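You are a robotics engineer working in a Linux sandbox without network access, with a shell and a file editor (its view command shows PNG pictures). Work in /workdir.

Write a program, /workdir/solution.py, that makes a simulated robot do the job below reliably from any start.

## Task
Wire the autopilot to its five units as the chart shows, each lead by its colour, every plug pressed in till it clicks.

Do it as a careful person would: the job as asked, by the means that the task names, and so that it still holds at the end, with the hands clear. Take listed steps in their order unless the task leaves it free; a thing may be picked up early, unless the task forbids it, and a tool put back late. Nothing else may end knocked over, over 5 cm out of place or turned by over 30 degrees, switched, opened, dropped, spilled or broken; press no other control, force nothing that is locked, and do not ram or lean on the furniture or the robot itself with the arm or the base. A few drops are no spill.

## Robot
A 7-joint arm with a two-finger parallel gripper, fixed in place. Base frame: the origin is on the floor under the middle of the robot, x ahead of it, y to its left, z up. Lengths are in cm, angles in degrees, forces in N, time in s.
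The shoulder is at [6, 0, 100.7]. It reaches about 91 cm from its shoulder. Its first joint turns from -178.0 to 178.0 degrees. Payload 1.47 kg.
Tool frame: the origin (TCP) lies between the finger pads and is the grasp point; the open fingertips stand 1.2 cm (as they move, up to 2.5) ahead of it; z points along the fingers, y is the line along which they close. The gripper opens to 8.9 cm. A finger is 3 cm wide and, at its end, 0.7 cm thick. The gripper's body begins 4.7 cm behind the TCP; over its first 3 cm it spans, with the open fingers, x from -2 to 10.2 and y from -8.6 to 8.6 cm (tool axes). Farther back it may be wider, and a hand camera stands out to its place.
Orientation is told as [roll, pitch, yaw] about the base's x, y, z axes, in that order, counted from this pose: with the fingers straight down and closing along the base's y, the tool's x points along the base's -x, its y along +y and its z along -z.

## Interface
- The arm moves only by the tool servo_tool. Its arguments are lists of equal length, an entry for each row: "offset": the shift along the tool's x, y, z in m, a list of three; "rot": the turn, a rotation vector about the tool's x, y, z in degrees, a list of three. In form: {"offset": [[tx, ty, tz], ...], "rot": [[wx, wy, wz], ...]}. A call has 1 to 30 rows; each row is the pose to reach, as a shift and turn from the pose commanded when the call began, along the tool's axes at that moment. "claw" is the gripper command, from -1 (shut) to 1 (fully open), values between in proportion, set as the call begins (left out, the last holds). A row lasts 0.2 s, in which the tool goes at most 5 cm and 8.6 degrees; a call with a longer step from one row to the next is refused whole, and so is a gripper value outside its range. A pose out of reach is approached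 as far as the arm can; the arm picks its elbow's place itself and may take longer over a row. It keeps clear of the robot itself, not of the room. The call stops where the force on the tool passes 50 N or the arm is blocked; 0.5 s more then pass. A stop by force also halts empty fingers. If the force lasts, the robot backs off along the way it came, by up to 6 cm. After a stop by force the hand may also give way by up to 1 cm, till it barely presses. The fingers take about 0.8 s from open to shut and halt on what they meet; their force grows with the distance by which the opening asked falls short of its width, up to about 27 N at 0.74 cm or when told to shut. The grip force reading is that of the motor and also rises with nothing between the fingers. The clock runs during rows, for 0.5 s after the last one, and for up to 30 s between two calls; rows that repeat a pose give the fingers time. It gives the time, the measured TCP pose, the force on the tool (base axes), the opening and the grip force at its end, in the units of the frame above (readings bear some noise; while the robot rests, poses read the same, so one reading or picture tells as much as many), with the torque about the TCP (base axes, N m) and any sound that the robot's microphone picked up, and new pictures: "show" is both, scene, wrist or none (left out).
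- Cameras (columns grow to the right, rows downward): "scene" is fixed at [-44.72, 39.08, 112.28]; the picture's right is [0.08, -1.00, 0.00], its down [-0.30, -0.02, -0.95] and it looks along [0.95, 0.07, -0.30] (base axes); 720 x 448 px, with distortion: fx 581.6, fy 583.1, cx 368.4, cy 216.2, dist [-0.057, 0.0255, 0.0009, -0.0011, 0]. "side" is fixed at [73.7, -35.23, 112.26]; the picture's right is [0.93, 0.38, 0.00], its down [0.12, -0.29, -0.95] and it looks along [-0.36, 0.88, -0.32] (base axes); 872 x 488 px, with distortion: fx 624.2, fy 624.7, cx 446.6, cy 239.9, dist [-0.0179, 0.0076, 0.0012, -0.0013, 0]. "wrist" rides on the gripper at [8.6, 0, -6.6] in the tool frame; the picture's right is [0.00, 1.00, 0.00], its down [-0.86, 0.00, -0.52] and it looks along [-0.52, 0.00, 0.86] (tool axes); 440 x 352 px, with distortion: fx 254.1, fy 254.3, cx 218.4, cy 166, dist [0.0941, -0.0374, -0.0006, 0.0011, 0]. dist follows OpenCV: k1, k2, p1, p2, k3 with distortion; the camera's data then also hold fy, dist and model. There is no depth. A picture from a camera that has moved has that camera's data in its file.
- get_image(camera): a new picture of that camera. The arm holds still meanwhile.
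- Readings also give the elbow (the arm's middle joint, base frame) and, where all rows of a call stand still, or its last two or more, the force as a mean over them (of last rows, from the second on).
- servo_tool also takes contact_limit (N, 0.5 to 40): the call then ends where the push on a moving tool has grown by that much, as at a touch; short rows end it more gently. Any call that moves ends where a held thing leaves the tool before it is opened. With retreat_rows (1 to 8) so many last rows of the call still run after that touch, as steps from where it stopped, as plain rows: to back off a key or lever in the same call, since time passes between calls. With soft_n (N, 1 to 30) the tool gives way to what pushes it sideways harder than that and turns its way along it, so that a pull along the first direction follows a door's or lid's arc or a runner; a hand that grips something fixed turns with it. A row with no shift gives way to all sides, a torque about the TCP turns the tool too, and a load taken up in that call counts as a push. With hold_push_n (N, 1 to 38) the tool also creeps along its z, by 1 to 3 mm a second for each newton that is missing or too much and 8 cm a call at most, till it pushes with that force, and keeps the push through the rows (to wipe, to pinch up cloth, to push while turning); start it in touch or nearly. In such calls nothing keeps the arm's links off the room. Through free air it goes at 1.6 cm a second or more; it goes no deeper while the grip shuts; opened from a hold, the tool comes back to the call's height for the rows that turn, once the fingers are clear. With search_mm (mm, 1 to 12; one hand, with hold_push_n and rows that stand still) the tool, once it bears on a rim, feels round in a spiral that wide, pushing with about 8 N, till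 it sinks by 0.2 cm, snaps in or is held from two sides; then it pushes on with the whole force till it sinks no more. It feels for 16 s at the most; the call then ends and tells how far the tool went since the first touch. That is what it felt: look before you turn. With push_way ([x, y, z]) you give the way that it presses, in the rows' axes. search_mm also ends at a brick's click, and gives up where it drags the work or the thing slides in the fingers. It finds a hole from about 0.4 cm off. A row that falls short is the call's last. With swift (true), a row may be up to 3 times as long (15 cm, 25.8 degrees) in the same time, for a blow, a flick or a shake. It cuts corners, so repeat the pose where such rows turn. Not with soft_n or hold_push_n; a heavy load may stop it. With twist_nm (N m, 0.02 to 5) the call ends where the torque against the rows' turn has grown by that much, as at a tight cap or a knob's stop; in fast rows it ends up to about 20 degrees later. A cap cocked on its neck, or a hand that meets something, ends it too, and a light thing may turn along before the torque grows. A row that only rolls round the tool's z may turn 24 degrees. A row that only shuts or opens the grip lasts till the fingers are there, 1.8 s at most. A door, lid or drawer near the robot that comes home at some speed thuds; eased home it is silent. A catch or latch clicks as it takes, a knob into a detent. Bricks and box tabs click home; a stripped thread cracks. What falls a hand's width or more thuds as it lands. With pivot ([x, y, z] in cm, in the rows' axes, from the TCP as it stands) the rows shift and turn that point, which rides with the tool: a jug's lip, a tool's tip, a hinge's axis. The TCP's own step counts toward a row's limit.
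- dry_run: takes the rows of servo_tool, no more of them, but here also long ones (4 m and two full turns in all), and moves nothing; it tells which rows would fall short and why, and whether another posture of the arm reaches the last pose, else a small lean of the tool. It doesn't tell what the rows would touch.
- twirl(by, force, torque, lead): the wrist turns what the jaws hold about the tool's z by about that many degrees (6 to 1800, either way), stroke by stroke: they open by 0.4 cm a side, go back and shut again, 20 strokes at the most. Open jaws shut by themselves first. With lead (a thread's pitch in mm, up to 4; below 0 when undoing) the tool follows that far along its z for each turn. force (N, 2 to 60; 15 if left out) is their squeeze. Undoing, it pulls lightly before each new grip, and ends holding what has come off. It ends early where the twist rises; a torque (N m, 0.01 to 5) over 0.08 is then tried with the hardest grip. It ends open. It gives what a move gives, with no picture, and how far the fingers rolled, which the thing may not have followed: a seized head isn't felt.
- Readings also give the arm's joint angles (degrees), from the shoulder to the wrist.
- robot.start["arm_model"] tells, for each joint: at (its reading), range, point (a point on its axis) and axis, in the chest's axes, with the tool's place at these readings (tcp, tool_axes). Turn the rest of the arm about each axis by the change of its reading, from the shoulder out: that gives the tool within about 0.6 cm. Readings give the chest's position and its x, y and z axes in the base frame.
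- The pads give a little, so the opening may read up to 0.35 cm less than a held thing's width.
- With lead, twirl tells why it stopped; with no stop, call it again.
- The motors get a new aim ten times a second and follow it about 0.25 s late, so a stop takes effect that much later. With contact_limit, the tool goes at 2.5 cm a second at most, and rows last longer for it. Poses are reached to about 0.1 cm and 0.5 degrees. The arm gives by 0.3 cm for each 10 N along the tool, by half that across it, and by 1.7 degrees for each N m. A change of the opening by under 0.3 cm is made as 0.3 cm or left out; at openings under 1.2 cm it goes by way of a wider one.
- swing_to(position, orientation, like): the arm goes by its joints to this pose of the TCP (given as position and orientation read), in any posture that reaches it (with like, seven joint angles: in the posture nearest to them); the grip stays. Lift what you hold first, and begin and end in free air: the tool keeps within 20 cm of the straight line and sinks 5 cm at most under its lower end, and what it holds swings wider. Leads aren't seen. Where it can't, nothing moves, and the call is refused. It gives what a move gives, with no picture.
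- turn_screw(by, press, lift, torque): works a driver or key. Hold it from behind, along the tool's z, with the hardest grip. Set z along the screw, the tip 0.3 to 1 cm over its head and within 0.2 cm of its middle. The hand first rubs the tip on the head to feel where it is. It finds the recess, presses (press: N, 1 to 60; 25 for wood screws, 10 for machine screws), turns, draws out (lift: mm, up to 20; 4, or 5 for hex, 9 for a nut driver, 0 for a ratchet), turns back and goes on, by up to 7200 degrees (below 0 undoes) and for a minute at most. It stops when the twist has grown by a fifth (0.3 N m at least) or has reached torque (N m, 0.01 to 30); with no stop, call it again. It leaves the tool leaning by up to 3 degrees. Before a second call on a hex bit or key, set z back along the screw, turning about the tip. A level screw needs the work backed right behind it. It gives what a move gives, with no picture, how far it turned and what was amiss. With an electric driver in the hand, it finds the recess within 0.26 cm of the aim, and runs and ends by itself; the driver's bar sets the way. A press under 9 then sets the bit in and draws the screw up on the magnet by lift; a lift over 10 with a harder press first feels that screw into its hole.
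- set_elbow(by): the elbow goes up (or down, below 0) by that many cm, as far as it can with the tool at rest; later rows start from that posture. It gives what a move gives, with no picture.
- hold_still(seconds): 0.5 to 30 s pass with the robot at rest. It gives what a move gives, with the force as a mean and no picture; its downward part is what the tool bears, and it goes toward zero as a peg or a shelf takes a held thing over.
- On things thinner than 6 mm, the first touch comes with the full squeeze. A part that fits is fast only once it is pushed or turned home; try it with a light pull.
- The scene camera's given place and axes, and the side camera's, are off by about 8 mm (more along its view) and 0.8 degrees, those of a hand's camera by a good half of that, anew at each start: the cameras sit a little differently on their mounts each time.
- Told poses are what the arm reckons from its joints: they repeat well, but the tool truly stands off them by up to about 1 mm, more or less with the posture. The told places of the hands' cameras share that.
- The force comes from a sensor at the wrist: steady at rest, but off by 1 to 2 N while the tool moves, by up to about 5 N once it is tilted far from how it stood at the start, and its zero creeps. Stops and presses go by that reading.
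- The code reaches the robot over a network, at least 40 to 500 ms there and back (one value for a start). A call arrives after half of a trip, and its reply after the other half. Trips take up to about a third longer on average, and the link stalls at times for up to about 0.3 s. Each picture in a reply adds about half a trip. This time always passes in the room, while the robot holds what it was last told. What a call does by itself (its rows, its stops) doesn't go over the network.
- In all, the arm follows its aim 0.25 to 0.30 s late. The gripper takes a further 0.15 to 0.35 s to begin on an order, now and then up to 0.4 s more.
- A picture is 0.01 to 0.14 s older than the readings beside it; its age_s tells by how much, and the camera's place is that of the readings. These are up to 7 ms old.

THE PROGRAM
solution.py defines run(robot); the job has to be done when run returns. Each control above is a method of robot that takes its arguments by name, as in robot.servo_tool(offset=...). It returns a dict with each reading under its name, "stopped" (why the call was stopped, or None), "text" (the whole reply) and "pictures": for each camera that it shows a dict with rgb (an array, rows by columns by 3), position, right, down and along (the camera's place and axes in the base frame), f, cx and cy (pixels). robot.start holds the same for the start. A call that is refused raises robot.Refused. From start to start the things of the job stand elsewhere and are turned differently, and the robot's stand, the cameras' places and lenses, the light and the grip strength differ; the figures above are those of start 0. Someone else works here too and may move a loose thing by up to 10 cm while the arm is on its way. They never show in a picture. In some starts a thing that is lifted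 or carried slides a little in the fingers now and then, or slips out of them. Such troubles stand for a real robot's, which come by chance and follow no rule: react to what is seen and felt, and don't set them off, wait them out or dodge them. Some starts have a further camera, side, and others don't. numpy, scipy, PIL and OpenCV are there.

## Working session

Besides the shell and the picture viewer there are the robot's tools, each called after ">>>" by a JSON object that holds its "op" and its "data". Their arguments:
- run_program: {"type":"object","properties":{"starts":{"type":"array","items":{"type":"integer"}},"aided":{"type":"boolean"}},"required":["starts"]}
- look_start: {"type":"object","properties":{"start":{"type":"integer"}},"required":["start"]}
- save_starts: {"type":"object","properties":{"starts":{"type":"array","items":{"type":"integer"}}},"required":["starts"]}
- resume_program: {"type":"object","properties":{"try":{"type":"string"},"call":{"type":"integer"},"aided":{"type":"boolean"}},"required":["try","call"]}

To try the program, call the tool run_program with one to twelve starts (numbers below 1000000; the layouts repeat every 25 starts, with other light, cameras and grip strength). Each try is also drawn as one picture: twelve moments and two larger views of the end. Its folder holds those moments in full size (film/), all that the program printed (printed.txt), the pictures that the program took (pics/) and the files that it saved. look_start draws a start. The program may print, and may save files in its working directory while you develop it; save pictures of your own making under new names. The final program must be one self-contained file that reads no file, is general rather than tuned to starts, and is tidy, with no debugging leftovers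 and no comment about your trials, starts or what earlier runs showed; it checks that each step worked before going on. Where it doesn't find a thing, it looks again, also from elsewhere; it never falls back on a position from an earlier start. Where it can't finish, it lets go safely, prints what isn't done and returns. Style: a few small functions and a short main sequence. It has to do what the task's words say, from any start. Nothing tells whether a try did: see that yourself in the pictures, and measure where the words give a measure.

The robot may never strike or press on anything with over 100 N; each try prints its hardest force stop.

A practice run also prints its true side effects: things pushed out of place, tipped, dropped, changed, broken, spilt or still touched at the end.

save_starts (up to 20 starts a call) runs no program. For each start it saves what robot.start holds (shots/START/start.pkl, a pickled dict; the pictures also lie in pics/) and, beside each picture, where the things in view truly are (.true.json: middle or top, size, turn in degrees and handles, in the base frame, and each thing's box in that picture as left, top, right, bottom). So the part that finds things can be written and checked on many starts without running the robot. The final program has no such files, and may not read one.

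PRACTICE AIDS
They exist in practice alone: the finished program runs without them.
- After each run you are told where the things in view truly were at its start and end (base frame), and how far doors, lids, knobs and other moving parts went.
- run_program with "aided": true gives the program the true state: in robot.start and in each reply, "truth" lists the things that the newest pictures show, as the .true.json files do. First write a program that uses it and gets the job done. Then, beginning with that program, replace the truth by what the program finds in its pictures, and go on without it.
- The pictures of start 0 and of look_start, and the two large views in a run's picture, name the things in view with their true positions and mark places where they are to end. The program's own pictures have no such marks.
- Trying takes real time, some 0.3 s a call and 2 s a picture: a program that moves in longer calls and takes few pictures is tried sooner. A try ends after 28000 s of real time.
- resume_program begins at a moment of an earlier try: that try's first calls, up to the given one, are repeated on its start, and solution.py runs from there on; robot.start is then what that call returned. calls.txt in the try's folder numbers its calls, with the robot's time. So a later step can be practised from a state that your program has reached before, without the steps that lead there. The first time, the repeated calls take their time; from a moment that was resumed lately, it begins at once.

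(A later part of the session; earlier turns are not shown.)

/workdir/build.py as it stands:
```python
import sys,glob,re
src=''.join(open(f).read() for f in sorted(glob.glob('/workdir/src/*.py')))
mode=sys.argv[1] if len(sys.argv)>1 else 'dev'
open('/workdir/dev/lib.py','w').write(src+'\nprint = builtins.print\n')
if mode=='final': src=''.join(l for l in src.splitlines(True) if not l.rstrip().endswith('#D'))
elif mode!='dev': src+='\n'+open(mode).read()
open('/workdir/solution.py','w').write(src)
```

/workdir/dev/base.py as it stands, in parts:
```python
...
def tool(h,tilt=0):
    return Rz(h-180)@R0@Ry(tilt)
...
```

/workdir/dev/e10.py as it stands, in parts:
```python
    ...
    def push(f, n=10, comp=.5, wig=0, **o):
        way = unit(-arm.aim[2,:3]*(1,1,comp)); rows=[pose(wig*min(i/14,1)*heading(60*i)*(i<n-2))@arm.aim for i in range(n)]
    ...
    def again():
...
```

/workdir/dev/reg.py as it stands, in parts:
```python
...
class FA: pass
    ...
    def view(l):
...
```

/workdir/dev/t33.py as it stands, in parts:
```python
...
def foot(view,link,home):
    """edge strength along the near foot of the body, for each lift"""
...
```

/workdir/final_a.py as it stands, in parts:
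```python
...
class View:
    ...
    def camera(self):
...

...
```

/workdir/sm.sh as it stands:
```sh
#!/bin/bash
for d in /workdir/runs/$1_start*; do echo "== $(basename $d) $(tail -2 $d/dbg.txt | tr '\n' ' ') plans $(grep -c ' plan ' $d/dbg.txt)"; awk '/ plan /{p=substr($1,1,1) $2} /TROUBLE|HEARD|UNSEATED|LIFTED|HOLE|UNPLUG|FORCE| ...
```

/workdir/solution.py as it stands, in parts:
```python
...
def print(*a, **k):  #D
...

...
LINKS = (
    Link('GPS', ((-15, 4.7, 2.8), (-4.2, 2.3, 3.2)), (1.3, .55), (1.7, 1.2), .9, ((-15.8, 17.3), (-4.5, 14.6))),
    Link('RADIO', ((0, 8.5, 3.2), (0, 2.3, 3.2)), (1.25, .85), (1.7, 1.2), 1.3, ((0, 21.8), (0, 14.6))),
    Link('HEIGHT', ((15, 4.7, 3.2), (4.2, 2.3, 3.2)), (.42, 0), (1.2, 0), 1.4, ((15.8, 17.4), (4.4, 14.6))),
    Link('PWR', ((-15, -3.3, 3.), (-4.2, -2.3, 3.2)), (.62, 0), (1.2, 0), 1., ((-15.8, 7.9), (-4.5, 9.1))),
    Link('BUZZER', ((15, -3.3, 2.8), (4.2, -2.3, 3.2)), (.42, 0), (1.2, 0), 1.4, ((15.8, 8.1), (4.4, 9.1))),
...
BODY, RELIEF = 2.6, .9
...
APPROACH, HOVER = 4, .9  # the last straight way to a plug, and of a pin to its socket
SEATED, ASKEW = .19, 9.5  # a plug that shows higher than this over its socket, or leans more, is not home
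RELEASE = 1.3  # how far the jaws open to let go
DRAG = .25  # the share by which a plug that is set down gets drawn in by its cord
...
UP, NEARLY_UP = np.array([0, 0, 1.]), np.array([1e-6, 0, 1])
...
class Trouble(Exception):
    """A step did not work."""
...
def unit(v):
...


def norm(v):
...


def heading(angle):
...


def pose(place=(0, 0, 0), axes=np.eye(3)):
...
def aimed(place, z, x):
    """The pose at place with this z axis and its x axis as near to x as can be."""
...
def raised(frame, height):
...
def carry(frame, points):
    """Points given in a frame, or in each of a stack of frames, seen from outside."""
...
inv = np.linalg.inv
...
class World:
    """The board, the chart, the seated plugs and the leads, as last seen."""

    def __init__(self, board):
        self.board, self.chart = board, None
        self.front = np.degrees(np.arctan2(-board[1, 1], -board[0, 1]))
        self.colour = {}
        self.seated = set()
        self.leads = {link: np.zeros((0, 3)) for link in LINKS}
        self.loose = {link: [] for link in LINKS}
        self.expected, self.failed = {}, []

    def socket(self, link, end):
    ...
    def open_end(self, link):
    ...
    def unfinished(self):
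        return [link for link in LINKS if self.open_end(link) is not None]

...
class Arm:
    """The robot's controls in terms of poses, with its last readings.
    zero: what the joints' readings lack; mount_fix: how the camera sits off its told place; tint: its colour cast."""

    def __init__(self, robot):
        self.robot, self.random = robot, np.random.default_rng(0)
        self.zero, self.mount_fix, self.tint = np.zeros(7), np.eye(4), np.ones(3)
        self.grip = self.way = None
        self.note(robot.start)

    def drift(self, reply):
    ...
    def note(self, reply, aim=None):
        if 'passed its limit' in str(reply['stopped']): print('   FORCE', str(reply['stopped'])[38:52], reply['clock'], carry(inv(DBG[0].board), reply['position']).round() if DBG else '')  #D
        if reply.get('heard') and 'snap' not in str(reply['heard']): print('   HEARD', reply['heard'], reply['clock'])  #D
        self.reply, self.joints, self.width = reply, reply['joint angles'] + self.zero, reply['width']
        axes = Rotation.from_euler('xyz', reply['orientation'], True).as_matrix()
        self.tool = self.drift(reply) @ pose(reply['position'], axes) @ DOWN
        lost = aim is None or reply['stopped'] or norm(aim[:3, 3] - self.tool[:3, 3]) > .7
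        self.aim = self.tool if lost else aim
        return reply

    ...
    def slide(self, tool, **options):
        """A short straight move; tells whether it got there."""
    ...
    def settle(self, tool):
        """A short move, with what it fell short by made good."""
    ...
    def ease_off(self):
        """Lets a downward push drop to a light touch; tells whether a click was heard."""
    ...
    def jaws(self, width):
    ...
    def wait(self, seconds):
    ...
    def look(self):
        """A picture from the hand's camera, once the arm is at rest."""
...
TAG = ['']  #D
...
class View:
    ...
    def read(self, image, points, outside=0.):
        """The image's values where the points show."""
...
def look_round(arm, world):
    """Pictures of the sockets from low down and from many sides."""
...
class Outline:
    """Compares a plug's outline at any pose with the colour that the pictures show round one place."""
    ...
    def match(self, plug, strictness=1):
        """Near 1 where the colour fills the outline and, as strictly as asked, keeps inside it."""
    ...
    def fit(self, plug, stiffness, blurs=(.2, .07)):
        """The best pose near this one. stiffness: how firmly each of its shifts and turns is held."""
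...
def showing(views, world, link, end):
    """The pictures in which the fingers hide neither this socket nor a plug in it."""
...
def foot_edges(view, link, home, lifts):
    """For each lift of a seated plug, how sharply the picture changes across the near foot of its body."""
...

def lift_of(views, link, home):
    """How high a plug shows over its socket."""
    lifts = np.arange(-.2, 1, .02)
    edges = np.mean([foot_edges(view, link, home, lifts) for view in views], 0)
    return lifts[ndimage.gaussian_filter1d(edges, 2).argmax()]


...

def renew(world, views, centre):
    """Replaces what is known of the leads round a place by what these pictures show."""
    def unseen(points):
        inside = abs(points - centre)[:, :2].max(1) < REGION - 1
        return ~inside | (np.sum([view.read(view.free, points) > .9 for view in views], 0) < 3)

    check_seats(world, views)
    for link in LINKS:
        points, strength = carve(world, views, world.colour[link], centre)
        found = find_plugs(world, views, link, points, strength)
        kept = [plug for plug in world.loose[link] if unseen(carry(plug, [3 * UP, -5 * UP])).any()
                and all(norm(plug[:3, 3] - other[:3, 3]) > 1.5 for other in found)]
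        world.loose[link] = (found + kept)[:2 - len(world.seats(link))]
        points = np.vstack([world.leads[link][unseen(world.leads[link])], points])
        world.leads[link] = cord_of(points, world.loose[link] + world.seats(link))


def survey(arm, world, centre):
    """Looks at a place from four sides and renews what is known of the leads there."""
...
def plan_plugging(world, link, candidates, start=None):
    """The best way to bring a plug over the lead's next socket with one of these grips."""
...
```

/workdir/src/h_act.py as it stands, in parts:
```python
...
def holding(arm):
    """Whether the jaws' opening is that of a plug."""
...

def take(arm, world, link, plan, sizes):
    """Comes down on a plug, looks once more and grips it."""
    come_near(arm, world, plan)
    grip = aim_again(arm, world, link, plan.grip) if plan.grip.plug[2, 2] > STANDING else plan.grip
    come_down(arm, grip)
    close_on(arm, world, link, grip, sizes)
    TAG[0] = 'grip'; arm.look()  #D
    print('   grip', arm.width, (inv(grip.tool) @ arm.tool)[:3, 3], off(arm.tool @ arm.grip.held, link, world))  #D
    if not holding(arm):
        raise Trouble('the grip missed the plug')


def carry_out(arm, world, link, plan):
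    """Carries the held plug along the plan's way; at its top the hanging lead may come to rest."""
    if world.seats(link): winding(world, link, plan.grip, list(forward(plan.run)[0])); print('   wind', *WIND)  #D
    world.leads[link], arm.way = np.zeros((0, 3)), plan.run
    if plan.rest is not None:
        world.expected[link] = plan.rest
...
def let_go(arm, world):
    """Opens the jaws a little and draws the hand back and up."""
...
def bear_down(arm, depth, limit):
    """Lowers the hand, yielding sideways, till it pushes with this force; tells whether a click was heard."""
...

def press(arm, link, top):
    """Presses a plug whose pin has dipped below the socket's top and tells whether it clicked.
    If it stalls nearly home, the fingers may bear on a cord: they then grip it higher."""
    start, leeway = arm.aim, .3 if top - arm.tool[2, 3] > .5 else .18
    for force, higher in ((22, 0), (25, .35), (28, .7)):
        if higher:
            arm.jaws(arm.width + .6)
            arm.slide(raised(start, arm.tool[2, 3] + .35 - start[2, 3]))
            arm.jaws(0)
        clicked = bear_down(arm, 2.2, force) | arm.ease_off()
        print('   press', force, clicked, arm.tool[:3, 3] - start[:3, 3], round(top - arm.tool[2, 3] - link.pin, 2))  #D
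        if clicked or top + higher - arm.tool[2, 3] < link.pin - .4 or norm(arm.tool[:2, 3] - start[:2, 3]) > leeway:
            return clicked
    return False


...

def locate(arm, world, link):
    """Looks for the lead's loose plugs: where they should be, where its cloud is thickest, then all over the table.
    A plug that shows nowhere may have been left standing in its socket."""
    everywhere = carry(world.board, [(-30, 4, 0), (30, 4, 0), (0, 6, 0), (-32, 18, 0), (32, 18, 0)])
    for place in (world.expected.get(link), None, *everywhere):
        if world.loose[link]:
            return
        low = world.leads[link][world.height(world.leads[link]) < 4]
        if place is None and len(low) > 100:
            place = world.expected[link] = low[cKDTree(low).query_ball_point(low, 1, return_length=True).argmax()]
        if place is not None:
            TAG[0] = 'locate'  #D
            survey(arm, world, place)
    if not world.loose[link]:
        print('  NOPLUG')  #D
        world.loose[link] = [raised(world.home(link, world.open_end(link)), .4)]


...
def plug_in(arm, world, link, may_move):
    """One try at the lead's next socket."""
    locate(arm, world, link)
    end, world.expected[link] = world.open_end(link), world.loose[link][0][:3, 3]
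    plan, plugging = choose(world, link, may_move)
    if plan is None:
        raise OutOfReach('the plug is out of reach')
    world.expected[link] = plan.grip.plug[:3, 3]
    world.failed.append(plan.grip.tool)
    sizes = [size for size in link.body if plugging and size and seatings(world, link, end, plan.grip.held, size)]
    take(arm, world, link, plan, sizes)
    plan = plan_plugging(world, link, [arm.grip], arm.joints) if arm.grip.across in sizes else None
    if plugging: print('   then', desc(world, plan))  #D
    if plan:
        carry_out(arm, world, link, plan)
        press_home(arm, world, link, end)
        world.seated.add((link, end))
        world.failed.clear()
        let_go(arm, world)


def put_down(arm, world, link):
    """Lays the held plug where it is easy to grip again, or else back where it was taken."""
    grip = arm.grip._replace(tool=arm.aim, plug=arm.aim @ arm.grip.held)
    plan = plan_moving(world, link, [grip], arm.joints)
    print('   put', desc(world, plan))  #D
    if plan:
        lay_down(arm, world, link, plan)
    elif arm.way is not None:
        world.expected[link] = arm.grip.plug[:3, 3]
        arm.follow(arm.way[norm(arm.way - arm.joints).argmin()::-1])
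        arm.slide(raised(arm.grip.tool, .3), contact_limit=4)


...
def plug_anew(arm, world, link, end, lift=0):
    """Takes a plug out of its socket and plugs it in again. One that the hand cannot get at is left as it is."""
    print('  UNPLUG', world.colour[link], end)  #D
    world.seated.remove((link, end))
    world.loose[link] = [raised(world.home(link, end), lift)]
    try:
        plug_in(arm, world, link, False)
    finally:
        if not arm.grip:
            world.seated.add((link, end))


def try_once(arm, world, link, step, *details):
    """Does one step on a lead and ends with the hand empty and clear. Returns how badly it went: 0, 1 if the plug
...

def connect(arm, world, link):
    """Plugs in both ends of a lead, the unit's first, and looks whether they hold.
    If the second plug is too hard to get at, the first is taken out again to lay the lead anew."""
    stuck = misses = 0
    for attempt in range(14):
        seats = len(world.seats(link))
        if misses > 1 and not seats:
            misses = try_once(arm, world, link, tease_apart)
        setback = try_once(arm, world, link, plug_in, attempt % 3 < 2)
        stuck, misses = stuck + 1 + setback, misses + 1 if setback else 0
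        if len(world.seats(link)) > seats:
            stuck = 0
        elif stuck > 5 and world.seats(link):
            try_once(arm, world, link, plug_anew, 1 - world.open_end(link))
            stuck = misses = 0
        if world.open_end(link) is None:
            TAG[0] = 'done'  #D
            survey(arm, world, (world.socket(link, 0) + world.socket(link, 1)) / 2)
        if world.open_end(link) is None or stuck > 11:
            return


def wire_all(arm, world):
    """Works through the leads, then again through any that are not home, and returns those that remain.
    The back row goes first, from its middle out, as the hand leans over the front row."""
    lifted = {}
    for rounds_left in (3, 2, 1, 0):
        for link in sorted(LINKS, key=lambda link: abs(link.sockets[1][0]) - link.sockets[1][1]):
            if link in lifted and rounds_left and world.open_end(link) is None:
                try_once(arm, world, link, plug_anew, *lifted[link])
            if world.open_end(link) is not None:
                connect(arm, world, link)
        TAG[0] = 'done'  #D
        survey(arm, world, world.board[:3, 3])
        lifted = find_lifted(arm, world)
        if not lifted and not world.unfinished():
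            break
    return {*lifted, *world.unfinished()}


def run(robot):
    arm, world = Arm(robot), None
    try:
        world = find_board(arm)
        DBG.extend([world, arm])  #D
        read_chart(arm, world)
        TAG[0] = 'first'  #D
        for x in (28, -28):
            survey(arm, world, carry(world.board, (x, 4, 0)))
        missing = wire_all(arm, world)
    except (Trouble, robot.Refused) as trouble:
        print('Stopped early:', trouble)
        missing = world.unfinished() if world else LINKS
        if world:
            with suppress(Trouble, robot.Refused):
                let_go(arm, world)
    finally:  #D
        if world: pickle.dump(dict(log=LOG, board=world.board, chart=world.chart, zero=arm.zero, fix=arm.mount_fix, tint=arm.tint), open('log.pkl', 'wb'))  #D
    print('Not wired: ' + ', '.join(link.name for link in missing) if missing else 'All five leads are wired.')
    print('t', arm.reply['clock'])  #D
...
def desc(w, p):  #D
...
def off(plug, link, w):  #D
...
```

```bash
cd /workdir && python3 - <<'EOF'
def sub(fn, old, new, cnt=1):
    s=open(fn).read()
    assert s.count(old)==cnt, (fn, s.count(old), old)
    open(fn,'w').write(s.replace(old,new))
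def between(fn,a,b,new):
    s=open(fn).read(); i=s.index(a); j=s.index(b,i); open(fn,'w').write(s[:i]+new+s[j:])
A,C,D,F,H=('src/%s.py'%n for n in ('a_base','c_world','d_arm','f_leads','h_act'))
sub(A,"SEATED, ASKEW = .19, 9.5  # a plug that shows higher than this over its socket, or leans more, is not home\n",
"""SEATED, DOUBTED = .3, .17  # how high over its socket a plug may show, and one that there is cause to doubt
ASKEW = 14  # how far a seated plug may seem to lean
""")
sub(C,'''    """The board, the chart, the seated plugs and the leads, as last seen."""
''','''    """The board, the chart, the seated plugs and the leads, as last seen.
    trusted: for each plug that clicked at the first press, how many pops had been heard till then.
    amiss: for each lead with a plug that may stand in its socket but not home, that end and its lift."""
''')
sub(C,"        self.seated = set()\n","        self.seated, self.trusted, self.amiss = set(), {}, {}\n")
sub(D,"        self.grip = self.way = None\n        self.note","        self.grip = self.way = None\n        self.pops = 0\n        self.note")
sub(D,"        self.reply, self.joints, self.width = reply,","        self.pops += 'pop' in str(reply.get('heard'))\n        self.reply, self.joints, self.width = reply,")
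sub(D,'''how the camera sits off its told place; tint: its colour cast."""''','''how the camera sits off its told place; tint: its colour cast;
    pops: how often a plug was heard to come unlatched."""''')
between(F,'def lift_of','def renew','''def lift_of(views, colour, link, home):
    """How high a plug shows over its socket: by its outline if that is plainly high or askew, else by its foot."""
    outline = Outline(views, colour, link, home[:3, 3] + UP * BODY / 2)
    if len(outline.windows) > 1:
        plug = outline.fit(home, np.array([.3, .3, .3, .3, .3, 3]))
        lift = (carry(plug, -UP * BODY / 2) - carry(home, -UP * BODY / 2))[2]
        if outline.match(plug) > .6 and (lift > .5 or -plug[2, 2] < np.cos(np.radians(ASKEW))):
            return max(lift, .5)
    lifts = np.arange(-.2, 1, .02)
    edges = np.mean([foot_edges(view, link, home, lifts) for view in views], 0)
    return lifts[ndimage.gaussian_filter1d(edges, 2).argmax()]


def inspect(arm, world):
    """Looks at the seated plugs from low down and notes those that are not right home."""
    TAG[0] = 'inspect'  #D
    views = look_round(arm, world)
    out = []  #D
    for link, end in world.seated:
        home = world.home(link, end)
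        near = [view for view in showing(views, world, link, end) if norm(view.camera[:3, 3] - home[:3, 3]) < 36]
        if len(near) > 1:
            lift = lift_of(near, world.colour[link], link, home)
            out.append(f'{world.colour[link][0]}{end}{"" if world.trusted.get((link, end)) == arm.pops else "?"} {len(near)}/{lift:.2f}')  #D
            if lift > (SEATED if world.trusted.get((link, end)) == arm.pops else DOUBTED):
                world.amiss[link] = end, lift
    print('  LIFTED' if world.amiss else '   lifts', len(views), *sorted(out), [world.colour[l][0] + str(world.amiss[l][0]) for l in world.amiss])  #D


''')
between(H,'def press(arm','def locate','''def push(arm, force):
    """Pushes the held plug down with this force and eases off; tells whether it clicked."""
    return bear_down(arm, 2.2, force) | arm.ease_off()


def press(arm, link, top):
    """Presses a plug whose pin has dipped below the socket's top. If it stalls nearly home, the fingers may bear on
    a cord: they then grip it higher. Tells whether it clicked and whether it stalled."""
    start, leeway, clicked = arm.aim, .3 if top - arm.tool[2, 3] > .5 else .18, False
    for force, higher in ((22, 0), (25, .35), (28, .7)):
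        if higher:
            arm.jaws(arm.width + .6)
            arm.slide(raised(start, arm.tool[2, 3] + .35 - start[2, 3]))
            arm.jaws(0)
        clicked |= push(arm, force)
        short = link.pin - (top + higher - arm.tool[2, 3])
        print('   press', force, clicked, arm.tool[:3, 3] - start[:3, 3], round(-short, 2))  #D
        if short < .15 if clicked else short > .4 or norm(arm.tool[:2, 3] - start[:2, 3]) > leeway:
            break
    return clicked, higher > 0


def feel_and_press(arm, link, over):
    """Touches down beside the socket to feel its top, then in rings round its middle, and presses where the pin
    dips in. Lifting between the touches keeps the plug from turning in the fingers.
    Tells whether it clicked and whether it stalled."""
    rings = [radius * heading(angle) for radius, step in ((0, 360), (.17, 60), (.34, 30))
             for angle in range(0, 360, step)]
    heights, pressed = [], False
    for shift in [-.7 * unit(over[:3, 2] * (1, 1, 0))] + rings:
        start = pose(shift + UP * (max(heights) + .25 - over[2, 3] if heights else 0)) @ over
        arm.slide(raised(arm.aim, start[2, 3] - arm.aim[2, 3]))
        arm.settle(start)
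        if bear_down(arm, 1.7, 8):
            print('   EARLYCLICK')  #D
            push(arm, 20)
            return True, False
        touch = arm.tool[:3, 3]
        heights.append(touch[2])
        top, thin = max(heights[-4:]), link.hole[0] < .5
        if not holding(arm) or abs(top - over[2, 3] + HOVER) > .65:
            break
        if top - touch[2] > (.4 if thin and len(heights) > 2 else .1):
            print('   felt', np.array(heights) - over[2, 3] + HOVER)  #D
            clicked, stalled = press(arm, link, top)
            if clicked or stalled or pressed or norm(arm.tool[:2, 3] - touch[:2]) > .3:
                return clicked, stalled
            heights, pressed = heights + [touch[2]] * 3, True
    print('   felt', np.array(heights) - over[2, 3] + HOVER)  #D
    return False, False


def press_home(arm, world, link, end):
    """Lowers the held plug into its socket and presses till it clicks, else lifts it out again.
    Tells whether it went home without stalling."""
    hover = aimed(world.socket(link, end) + (link.pin + HOVER) * UP, -UP, (arm.aim @ arm.grip.held)[:3, 0])
    over = hover @ inv(arm.grip.held)
    arm.slide(over)
    arm.wait(2)
    TAG[0] = 'hover'; arm.look()  #D
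    print('   hover', arm.width, off(arm.tool @ arm.grip.held, link, world))  #D
    if not holding(arm):
        raise Trouble('the plug has slipped out of the fingers')
    clicked, stalled = feel_and_press(arm, link, over)
    if clicked:
        return not stalled
    TAG[0] = 'failed'; arm.look(); print('   failed', off(arm.tool @ arm.grip.held, link, world))  #D
    arm.slide(raised(arm.aim, over[2, 3] + .5 - arm.aim[2, 3]))
    if not holding(arm):
        print('  LEFT')  #D
        world.seated.add((link, end))
        world.amiss[link] = end, .3
    raise Trouble('the plug did not click')


''')
between(H,"    take(arm, world, link, plan, sizes)\n    plan = plan_plugging",'def put_down','''    take(arm, world, link, plan, sizes)
    smoothly = norm(plan.grip.plug[:3, 3] - world.socket(link, end)) < 1.2 and push(arm, 22)
    if smoothly: print('  REPRESSED')  #D
    if not smoothly:
        plan = plan_plugging(world, link, [arm.grip], arm.joints) if arm.grip.across in sizes else None
        if plugging: print('   then', desc(world, plan))  #D
        if plan is None:
            return
        carry_out(arm, world, link, plan)
        smoothly = press_home(arm, world, link, end)
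    world.seated.add((link, end))
    world.trusted[link, end] = arm.pops if smoothly else None
    world.failed.clear()
    let_go(arm, world)


''')
sub(H,'''    """One try at the lead's next socket."""''','''    """One try at the lead's next socket. A plug that stands in it already is first pressed as it is."""''')
sub(H,'''    """Takes a plug out of its socket and plugs it in again. One that the hand cannot get at is left as it is."""''',
'''    """Presses a plug that stands in its socket and, if that gives no click, takes it out and plugs it in again.
    One that the hand cannot get at, or that slips from the fingers, is taken to stand there still."""''')
sub(H,'''        if not arm.grip:
            world.seated.add((link, end))
''','''        if not holding(arm) and (not arm.grip or arm.grip.across > .95):
            world.seated.add((link, end))
''')
between(H,'def connect','def run(robot)','''def mend(arm, world, link):
    """Looks again at a plug that is amiss and, if it still stands in its socket, plugs it anew."""
    end, lift = world.amiss.pop(link)
    TAG[0] = 'mend'  #D
    survey(arm, world, world.socket(link, end))
    if (link, end) in world.seated:
        try_once(arm, world, link, plug_anew, end, lift)


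def connect(arm, world, link):
    """Plugs in both ends of a lead, the unit's first, and looks whether they hold.
    If the second plug is too hard to get at, the first is taken out again to lay the lead anew."""
    stuck = misses = 0
    for attempt in range(14):
        seats = len(world.seats(link))
        if link in world.amiss:
            mend(arm, world, link)
        else:
            if misses > 1 and not seats:
                misses = try_once(arm, world, link, tease_apart)
            setback = try_once(arm, world, link, plug_in, attempt % 3 < 2)
            stuck, misses = stuck + 1 + setback, misses + 1 if setback else 0
        if len(world.seats(link)) > seats:
            stuck = 0
        elif stuck > 5 and len(world.seats(link)) == 1:
            try_once(arm, world, link, plug_anew, 1 - world.open_end(link))
            stuck = misses = 0
        if link not in world.unfinished():
            TAG[0] = 'done'  #D
            survey(arm, world, (world.socket(link, 0) + world.socket(link, 1)) / 2)
        if link not in world.unfinished() or stuck > 11:
            return


def wire_all(arm, world):
    """Works through the leads, then again through any that are not home.
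    The back row goes first, from its middle out, as the hand leans over the front row."""
    for _ in range(5):
        for link in sorted(LINKS, key=lambda link: abs(link.sockets[1][0]) - link.sockets[1][1]):
            if link in world.unfinished():
                connect(arm, world, link)
        TAG[0] = 'done'  #D
        survey(arm, world, world.board[:3, 3])
        inspect(arm, world)
        if not world.unfinished():
            return


''')
sub(H,'''        missing = wire_all(arm, world)
''','''        wire_all(arm, world)
''')
sub(H,'''        missing = world.unfinished() if world else LINKS
''','')
sub(H,'''    print('Not wired: ' ''','''    missing = world.unfinished() if world else LINKS
    print('Not wired: ' ''')
sub(C,"return [link for link in LINKS if self.open_end(link) is not None]","return [link for link in LINKS if self.open_end(link) is not None or link in self.amiss]")
EOF
grep -n "find_lifted\|leans(" src/*.py; python3 build.py; python3 -m pyflakes solution.py 2>&1 | head; sed -n '/^def plug_in(/,/^def put_down/p' src/h_act.py
```

```text
python3.13: No module named pyflakes
def plug_in(arm, world, link, may_move):
    """One try at the lead's next socket. A plug that stands in it already is first pressed as it is."""
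    locate(arm, world, link)
    end, world.expected[link] = world.open_end(link), world.loose[link][0][:3, 3]
    plan, plugging = choose(world, link, may_move)
    if plan is None:
        raise OutOfReach('the plug is out of reach')
    world.expected[link] = plan.grip.plug[:3, 3]
    world.failed.append(plan.grip.tool)
    sizes = [size for size in link.body if plugging and size and seatings(world, link, end, plan.grip.held, size)]
    take(arm, world, link, plan, sizes)
    smoothly = norm(plan.grip.plug[:3, 3] - world.socket(link, end)) < 1.2 and push(arm, 22)
    if smoothly: print('  REPRESSED')  #D
    if not smoothly:
        plan = plan_plugging(world, link, [arm.grip], arm.joints) if arm.grip.across in sizes else None
        if plugging: print('   then', desc(world, plan))  #D
        if plan is None:
            return
        carry_out(arm, world, link, plan)
        smoothly = press_home(arm, world, link, end)
    world.seated.add((link, end))
    world.trusted[link, end] = arm.pops if smoothly else None
    world.failed.clear()
    let_go(arm, world)


def put_down(arm, world, link):
```

```bash
cd /workdir && python3 - <<'EOF'
def sub(fn, old, new, cnt=1):
    s=open(fn).read()
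    assert s.count(old)==cnt, (fn, s.count(old), old)
    open(fn,'w').write(s.replace(old,new))
H='src/h_act.py'
sub(H,'''    world.loose[link] = [raised(world.home(link, end), lift)]
    try:''','''    world.loose[link], seats = [raised(world.home(link, end), lift)], len(world.seated)
    try:''')
sub(H,"        if not holding(arm) and (not arm.grip or arm.grip.across > .95):","        if len(world.seated) == seats and not holding(arm) and (not arm.grip or arm.grip.across > .95):")
sub(H,'''        if short < .15 if clicked else short > .4 or norm(arm.tool[:2, 3] - start[:2, 3]) > leeway:
''','''        astray = short > .4 or norm(arm.tool[:2, 3] - start[:2, 3]) > leeway
        if astray or (clicked and short < .15):
''')
EOF
python3 build.py; grep 'plan \|TROUBLE\|blocked\|UNPLUG\|put \|HEARD' runs/054_start311/dbg.txt | cut -c1-190 | head -62
```

```text
yellow 0 plan c25 g4 a55B b-1 w1.7 at[-23   9] y28 dip-0 roll0 rest[ 0 -1] y57 move none t 125.7 n 26
  TROUBLE the plug did not click t 226.2
   put c10 g4 a55B b-1 w1.7 at[-23   9] y28 dip-0 roll0 rest[-31  13] y83
yellow 0 plan c55 g36 a28A b0 w1.2 at[-30   9] y16 dip1 roll-28 rest[ 0 -1] y-131 move c33 g27 a-20B b0 w1.2 at[-30   9] y16 dip1 roll-28 rest[-23   3] y96 t 276.7 n 32
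   put c32 g27 a-20B b0 w1.2 at[-30   9] y17 dip0 roll-28 rest[-23   3] y97
yellow 0 plan c36 g15 a28A b0 w1.2 at[-23   2] y83 dip-0 roll-0 rest[ 0 -1] y-131 move none t 354.1 n 37
   HEARD thud 388.5
  TROUBLE the plug did not click t 412.4
   put c21 g15 a28A b0 w1.2 at[-23   2] y79 dip-0 roll-0 rest[-25  13] y109
yellow 0 plan c17 g3 a55B b1 w1.2 at[-25  13] y87 dip20 roll-15 rest[-2  0] y175 move none t 457.1 n 43
yellow 1 plan c10 g1 a60B b-1 w1.7 at[ 0 -7] y-77 dip34 roll15 move none t 570.6 n 48
   blocked [-0.03  0.01 -1.28]
  TROUBLE something is in the way of the fingers t 591.9
yellow 1 plan c18 g9 a60B b-1 w1.7 at[ 0 -7] y-78 dip34 roll16 move none t 626.3 n 54
   blocked [ 0.09 -0.01 -1.35]
  TROUBLE something is in the way of the fingers t 650.0
yellow 1 plan c22 g11 a45B b-1 w1.7 at[ 1 -7] y-77 dip34 roll19 move none t 684.5 n 60
   blocked [ 0.01 -0.1  -0.67]
  TROUBLE something is in the way of the fingers t 703.8
  UNPLUG yellow 0
yellow 0 plan c12 g0 a60B b1 w1.2 at[0 8] y0 dip90 roll0 rest[ 0 -1] y-161 move none t 718.4 n 62
   HEARD pop 735.7
yellow 1 plan c11 g2 a60B b-1 w1.7 at[ 1 -7] y-77 dip34 roll27 move none t 801.7 n 66
   blocked [ 0.   -0.05 -1.29]
  TROUBLE something is in the way of the fingers t 825.7
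yellow 1 plan c18 g9 a60B b-1 w1.7 at[ 1 -7] y-78 dip33 roll33 move none t 859.7 n 72
   blocked [ 0.03 -0.01 -1.38]
  TROUBLE something is in the way of the fingers t 883.9
yellow 1 plan c25 g16 a60B b-1 w1.7 at[ 1 -7] y-78 dip32 roll33 move none t 917.8 n 78
   blocked [ 0.04 -0.02 -1.39]
  TROUBLE something is in the way of the fingers t 941.9
  UNPLUG yellow 0
yellow 0 plan c27 g14 a43A b1 w1.2 at[0 8] y0 dip90 roll0 rest[ 0 -1] y176 move none t 956.5 n 80
   HEARD pop 980.4
yellow 1 plan c11 g2 a60B b-1 w1.7 at[ 1 -7] y-78 dip32 roll34 move none t 1045.9 n 84
   blocked [ 0.01 -0.03 -1.16]
  TROUBLE something is in the way of the fingers t 1068.0
yellow 1 plan c18 g9 a60B b-1 w1.7 at[ 1 -7] y-78 dip32 roll32 move none t 1100.2 n 90
   blocked [-0.02  0.01 -1.5 ]
  TROUBLE something is in the way of the fingers t 1122.5
yellow 1 plan c22 g11 a45B b-1 w1.7 at[ 0 -7] y-79 dip32 roll34 move none t 1156.6 n 96
   blocked [-0.14  0.02 -0.76]
  TROUBLE something is in the way of the fingers t 1179.4
  UNPLUG yellow 0
yellow 0 plan c14 g1 a45B b1 w1.2 at[0 8] y0 dip90 roll0 rest[ 0 -1] y-28 move none t 1194.8 n 98
   HEARD pop 1211.6
yellow 1 plan c10 g0 a60B b-1 w1.7 at[ 0 -7] y-83 dip33 roll24 move none t 1277.1 n 102
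   blocked [-0.03 -0.03 -1.57]
  TROUBLE something is in the way of the fingers t 1300.8
blue 0 plan c23 g7 a23A b1 w1.7 at[-28   6] y-2 dip-0 roll0 rest[-31  14] y-59 move none t 1315.1 n 104
blue 1 plan c17 g12 a35A b1 w1.7 at[-35  15] y164 dip-0 roll0 move none t 1412.6 n 109
green 0 plan c20 g10 a28A b1 w1.2 at[24 15] y150 dip-0 roll-0 rest[31 14] y0 move none t 1509.5 n 114
  TROUBLE the grip missed the plug t 1534.7
green 0 plan c29 g18 a28A b1 w1.2 at[24 15] y150 dip-0 roll-0 rest[31 14] y-166 move none t 1572.8 n 119
  TROUBLE the grip missed the plug t 1599.1
green 0 plan c9 g2 a60B b-1 w1.2 at[27 14] y94 dip-0 roll-0 rest[31  5] y101 move none t 1709.8 n 129
  TROUBLE the plug did not click t 1869.8
   put c7 g2 a60B b-1 w1.2 at[27 14] y94 dip-0 roll-0 rest[29 12] y94
green 0 plan c12 g4 a14A b0 w1.2 at[31  4] y-59 dip-0 roll0 rest[31  5] y-118 move none t 1921.3 n 135
green 1 plan c13 g9 a43A b-1 w1.2 at[13  7] y130 dip46 roll-0 move none t 2113.2 n 156
  TROUBLE the plug did not click t 2271.3
   put none
```

>>> {"op": "run_program", "data": {"starts": [341,348,319,327], "aided": true}}

```text
start 341: the program ran to its end; ended at 1714 s after 893 calls; force stops 0; side effects: none; picture: runs/056_start341/film.png
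truly, at the start (base frame, cm): red lead middle [20.6, 45.8, 73.3]; red plug middle [24.3, 37.6, 73.6], turned -142.0 degrees; red plug middle [27.8, 40.3, 73.6], turned -142.0 degrees; blue lead middle [26.1, 51.8, 73.3]; blue plug middle [30.9, 44.2, 73.6], turned -133.0 degrees; blue plug middle [33.9, 47.4, 73.6], turned -133.0 degrees; yellow lead middle [42.4, 55.1, 73.3]; yellow plug middle [48.1, 47.9, 73.6], turned -127.0 degrees; yellow plug middle [50.8, 51.4, 73.6], turned -127.0 degrees; green lead middle [79.7, 6.3, 73.3]; green plug middle [70.7, 8.2, 73.6], turned 65.0 degrees; green plug middle [72.6, 12.1, 73.6], turned 65.0 degrees; white lead middle [70.1, -4.2, 73.3]; white plug middle [62.4, 0.8, 73.6], turned 44.0 degrees; white plug middle [65.6, 3.8, 73.6], turned 44.0 degrees; wiring chart middle [73.1, 38.5, 87.5], turned -44.0 degrees
truly, at the end (base frame, cm): red lead middle [43.3, 28.1, 80.7]; red plug middle [44.5, 24.9, 77.0], turned 145.0 degrees; red plug middle [36.1, 31.9, 76.8], turned 73.0 degrees; blue lead middle [48.1, 33.9, 80.2]; blue plug middle [47.7, 28.2, 77.1], turned 136.0 degrees; blue plug middle [41.8, 37.5, 76.7], turned 134.0 degrees; yellow lead middle [56.0, 28.5, 83.8]; yellow plug middle [55.1, 29.6, 76.9], turned 135.0 degrees; yellow plug middle [50.7, 25.2, 76.9], turned 135.0 degrees; green lead middle [60.8, 18.5, 78.8]; green plug middle [53.7, 22.3, 76.8], turned -38.0 degrees; green plug middle [63.0, 16.3, 77.1], turned 97.0 degrees; white lead middle [56.1, 17.3, 81.3]; white plug middle [50.4, 19.0, 76.8], turned -172.0 degrees; white plug middle [57.3, 10.7, 76.4], turned 150.0 degrees; wiring chart middle [73.1, 38.5, 87.5], turned -44.0 degrees

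start 348: the program ran to its end; ended at 1730 s after 856 calls; force stops 0; side effects: none; picture: runs/056_start348/film.png
truly, at the start (base frame, cm): red lead middle [15.2, 34.8, 73.3]; red plug middle [21.0, 27.9, 73.6], turned -126.0 degrees; red plug middle [23.6, 31.4, 73.6], turned -126.0 degrees; blue lead middle [17.6, 44.1, 73.3]; blue plug middle [23.3, 37.2, 73.6], turned -126.0 degrees; blue plug middle [25.9, 40.7, 73.6], turned -126.0 degrees; yellow lead middle [39.8, 51.3, 73.3]; yellow plug middle [39.2, 42.2, 73.6], turned -170.0 degrees; yellow plug middle [43.5, 42.9, 73.6], turned -170.0 degrees; green lead middle [71.1, -1.2, 73.3]; green plug middle [61.9, -0.1, 73.6], turned 70.0 degrees; green plug middle [63.5, 4.0, 73.6], turned 70.0 degrees; white lead middle [64.4, -12.7, 73.3]; white plug middle [56.6, -7.9, 73.6], turned 45.0 degrees; white plug middle [59.7, -4.8, 73.6], turned 45.0 degrees; wiring chart middle [64.8, 26.3, 87.5], turned -39.0 degrees
truly, at the end (base frame, cm): red lead middle [33.9, 25.0, 82.4]; red plug middle [29.0, 24.8, 76.8], turned -154.0 degrees; red plug middle [37.4, 17.9, 77.0], turned -101.0 degrees; blue lead middle [40.7, 26.1, 79.5]; blue plug middle [40.6, 21.1, 77.1], turned 134.0 degrees; blue plug middle [34.7, 30.5, 76.7], turned 135.0 degrees; yellow lead middle [49.3, 20.3, 82.1]; yellow plug middle [48.0, 22.5, 76.9], turned 135.0 degrees; yellow plug middle [43.7, 18.2, 76.9], turned -44.0 degrees; green lead middle [52.8, 15.0, 81.7]; green plug middle [46.6, 15.2, 76.8], turned -135.0 degrees; green plug middle [55.9, 9.3, 76.8], turned -166.0 degrees; white lead middle [47.9, 9.6, 82.1]; white plug middle [43.3, 11.9, 76.8], turned 97.0 degrees; white plug middle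 [50.3, 3.6, 76.4], turned 134.0 degrees; wiring chart middle [64.8, 26.3, 87.5], turned -39.0 degrees

start 319: the program ran to its end; ended at 1977 s after 1092 calls; force stops 0; side effects: none; picture: runs/056_start319/film.png
truly, at the start (base frame, cm): red lead middle [18.3, 54.1, 73.3]; red plug middle [23.7, 46.8, 73.6], turned -130.0 degrees; red plug middle [26.5, 50.2, 73.6], turned -130.0 degrees; blue lead middle [28.6, 55.9, 73.3]; blue plug middle [33.4, 48.3, 73.6], turned -133.0 degrees; blue plug middle [36.5, 51.5, 73.6], turned -133.0 degrees; yellow lead middle [38.3, 62.2, 73.3]; yellow plug middle [45.8, 56.8, 73.6], turned -112.0 degrees; yellow plug middle [47.4, 60.8, 73.6], turned -112.0 degrees; green lead middle [82.0, 14.1, 73.3]; green plug middle [72.8, 14.3, 73.6], turned 75.0 degrees; green plug middle [73.9, 18.5, 73.6], turned 75.0 degrees; white lead middle [76.1, 3.0, 73.3]; white plug middle [67.3, 5.6, 73.6], turned 60.0 degrees; white plug middle [69.5, 9.4, 73.6], turned 60.0 degrees; wiring chart middle [73.7, 42.6, 87.5], turned -51.0 degrees
truly, at the end (base frame, cm): red lead middle [42.8, 37.4, 80.9]; red plug middle [44.5, 32.0, 77.0], turned 173.0 degrees; red plug middle [36.1, 39.0, 76.8], turned 58.0 degrees; blue lead middle [47.9, 41.3, 81.7]; blue plug middle [47.7, 35.3, 77.0], turned 135.0 degrees; blue plug middle [41.8, 44.6, 76.6], turned 135.0 degrees; yellow lead middle [56.1, 35.5, 83.8]; yellow plug middle [55.1, 36.7, 76.9], turned 135.0 degrees; yellow plug middle [50.7, 32.3, 76.9], turned 135.0 degrees; green lead middle [60.0, 28.3, 83.0]; green plug middle [63.0, 23.4, 76.8], turned -38.0 degrees; green plug middle [53.7, 29.3, 76.8], turned 8.0 degrees; white lead middle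 [53.2, 23.9, 79.4]; white plug middle [57.3, 17.8, 76.4], turned 147.0 degrees; white plug middle [50.4, 26.1, 76.8], turned -128.0 degrees; wiring chart middle [73.7, 42.6, 87.5], turned -51.0 degrees

start 327: the program ran to its end; ended at 1405 s after 733 calls; force stops 0; side effects: none; picture: runs/056_start327/film.png
truly, at the start (base frame, cm): red lead middle [5.8, 50.9, 73.3]; red plug middle [10.1, 43.0, 73.6], turned -138.0 degrees; red plug middle [13.4, 45.9, 73.6], turned -138.0 degrees; blue lead middle [14.5, 56.6, 73.3]; blue plug middle [19.1, 48.8, 73.6], turned -135.0 degrees; blue plug middle [22.2, 52.0, 73.6], turned -135.0 degrees; yellow lead middle [20.0, 68.4, 73.3]; yellow plug middle [24.1, 60.2, 73.6], turned -139.0 degrees; yellow plug middle [27.5, 63.1, 73.6], turned -139.0 degrees; green lead middle [67.1, 14.0, 73.3]; green plug middle [60.1, 20.1, 73.6], turned 35.0 degrees; green plug middle [63.7, 22.6, 73.6], turned 35.0 degrees; white lead middle [65.0, 5.6, 73.3]; white plug middle [56.3, 8.5, 73.6], turned 58.0 degrees; white plug middle [58.6, 12.3, 73.6], turned 58.0 degrees; wiring chart middle [52.6, 50.9, 87.5], turned -50.0 degrees
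truly, at the end (base frame, cm): red lead middle [28.9, 36.9, 80.6]; red plug middle [30.3, 32.0, 77.0], turned 173.0 degrees; red plug middle [22.0, 39.0, 76.8], turned 71.0 degrees; blue lead middle [33.2, 41.5, 82.8]; blue plug middle [33.6, 35.3, 77.1], turned 135.0 degrees; blue plug middle [27.6, 44.6, 76.7], turned 135.0 degrees; yellow lead middle [37.8, 38.1, 83.5]; yellow plug middle [36.6, 32.3, 76.9], turned 135.0 degrees; yellow plug middle [40.9, 36.7, 76.9], turned 135.0 degrees; green lead middle [45.7, 29.2, 81.7]; green plug middle [39.5, 29.3, 76.8], turned -114.0 degrees; green plug middle [48.9, 23.4, 76.8], turned 169.0 degrees; white lead middle [41.2, 24.6, 79.8]; white plug middle [36.3, 26.1, 76.8], turned -158.0 degrees; white plug middle [43.2, 17.8, 76.4], turned 169.0 degrees; wiring chart middle [52.6, 50.9, 87.5], turned -50.0 degrees
```

```bash
cd /workdir && ./sm.sh 056; grep -A14 '^green 0 plan' runs/056_start341/dbg.txt | grep -v 'ready\|wind' | cut -c1-150 | tail -22; grep -h 'lifts\|LIFTED\|EARLY\|REPRESSED\|LEFT' runs/056_*/dbg.txt; grep -h 'press 2[58]' runs/056_*/dbg.txt; cat dev/t52.py
```

```text
== 056_start319 All five leads are wired. t 1976.5  plans 16
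g0:HOLE x1;r1:arm was stopped: the x1;w1:plug did not click x3;
== 056_start327 All five leads are wired. t 1404.2  plans 11
g1:HOLE x1;y0:BYFEEL x1;y0:refused x1;
== 056_start341 All five leads are wired. t 1713.9  plans 13
g1:plug did not click x1;
== 056_start348 All five leads are wired. t 1729.0  plans 13
w1:arm was stopped: the x1;w1:plug did not click x1;w1:plug is not where x1;
green 0 plan none move c8 g0 a-0A b1 w1.2 at[26  4] y-160 dip-0 roll-0 rest[24  2] y120 t 604.0 n 55
   grip 1.2 [ 0.04  0.01 -0.01] true[ 0.   -0.01  0.06] tilt 90 vs 90
   put c8 g0 a-0A b1 w1.2 at[26  4] y-160 dip-0 roll0 rest[24  2] y120
   laid [0.01 0.03 0.08]
green 0 plan c12 g4 a60B b-1 w1.2 at[25  9] y134 dip-0 roll-0 rest[34  5] y26 move none t 684.5 n 61
   grip 1.11 [-0.   -0.02 -0.04] true[0.   0.04 0.11] tilt 90 vs 90
   then c11 g4 a60B b-1 w1.2 at[25  9] y134 dip-0 roll-0 rest[34  5] y26
   hover 1.11 true[-0.07 -0.05  0.15] tilt 0 vs 0
   felt [ 0.09 -0.77]
   press 22 False [-0.24 -0.12 -0.54] 0.0
   press 25 True [-0.35 -0.29 -0.92] 0.73
green 1 plan c6 g3 a19A b1 w1.2 at[31  6] y-9 dip0 roll0 move none t 820.8 n 68
   grip 1.11 [ 0.   -0.01 -0.02] true[ 0.1  -0.06  0.17] tilt 78 vs 90
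   then c6 g3 a19A b1 w1.2 at[31  6] y-7 dip0 roll0
   hover 1.11 true[0.06 0.02 0.18] tilt 11 vs 0
   felt [ 0.12  0.09  0.08  0.1   0.09  0.09 -0.21  0.03  0.08  0.09  0.08  0.08  0.09  0.08  0.1  -0.23 -0.22 -0.19  0.07  0.08]
   lifts 10 b0 5/0.10 b1 7/0.06 g0 5/-0.00 g1 8/0.04 r0 5/0.04 r1 7/0.04 w0 5/-0.00 w1 8/0.02 y0 5/0.06 y1 10/0.02 []
   lifts 10 b0 5/0.06 b1 7/0.10 g0 5/0.02 g1 7/0.04 r0 5/0.02 r1 7/0.04 w0 5/-0.00 w1 8/-0.06 y0 6/0.06 y1 10/-0.20 []
   lifts 10 b0 5/0.06 b1 7/0.08 g0? 5/0.10 g1 7/0.02 r0 5/0.06 r1 6/0.04 w0 5/0.02 w1 8/-0.00 y0 5/0.06 y1 8/-0.06 []
   lifts 10 b0 5/0.06 b1 8/0.06 g0 5/0.02 g1 7/0.04 r0 5/0.04 r1 7/0.02 w0 5/0.04 w1 7/0.02 y0 6/0.06 y1 10/-0.06 []
   press 25 False [ 0.03  0.01 -0.42] 0.15
   press 28 False [-0.06 -0.07 -0.66] 0.74
   press 25 True [-0.35 -0.29 -0.92] 0.73
from off import *
import sys
ims=[]
for arg in sys.argv[1:]:
    d,li,end,n=arg.split(':'); L=LINKS[int(li)]; end=int(end)
    a,w,V=loadrun(d); vs=[v for v in V if v.tag=='inspect']; n=int(n); vs=vs[-10:] if n<0 else vs[10*n:10*n+10]
    home=w.home(L,end); near=[v for v in showing(vs,w,L,end) if norm(v.camera[:3,3]-home[:3,3])<36]
    row=[]
    for v in near[:7]:
        u=v.pixels(home[:3,3]+UP).astype(int); h=25
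        im=cv2.resize(np.pad(v.rgb,((h,h),(h,h),(0,0)))[u[1]:u[1]+2*h,u[0]:u[0]+2*h],None,fx=4,fy=4,interpolation=cv2.INTER_CUBIC)
        row.append(im)
    while len(row)<7: row.append(np.zeros_like(row[0]))
    ims+=row
mont(ims,7)
```

```bash
cd /workdir/dev && python3 t52.py 056_start341:2:0:-1 056_start348:2:0:-1 && python3 t31.py 056 | head -20; cat t31.py | head -30
```

```text
056_start319
056_start327
056_start341 g0:64:0.2/0,72:0.3/0
056_start348
import sys; sys.path.insert(0,'/workdir/dev')
from off import *
import os
for d in sorted(glob.glob('/workdir/runs/03[01]_*')+glob.glob('/workdir/runs/0[4-9]*')):
    d=os.path.basename(d)
    if sys.argv[1:] and d[:3] not in sys.argv[1:]: continue
    try: D=pickle.load(open(f'/workdir/runs/{d}/log.pkl','rb'))
    except Exception: continue
    w=World(D['board']); out=[]
    for L,colour in zip(LINKS,('blue','yellow','green','red','white')):
        for end in (0,1):
            s=w.socket(L,end); seq=[]
            for i,l in enumerate(D['log']):
                if l.get('tag') not in ('locate','done'): continue
                T=[t for t in l.get('truth') or [] if t['name']==colour+' plug' and norm(np.array(t['centre'])-s-UP*.8)<1.2 and t['tilt']<30]
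                if T:
                    r=np.array(T[0]['centre'])-s-UP*(BODY-L.pin)/2
                    k=(round(r[2],1), T[0]['tilt']//6*6)
                    if not seq or seq[-1][1]!=k: seq.append((i,k))
            if any(k[0]>.15 or k[1] for i,k in seq): out.append(f"{colour[0]}{end}:"+','.join(f'{i}:{k[0]}/{k[1]}' for i,k in seq))
    print(d,*out)
```

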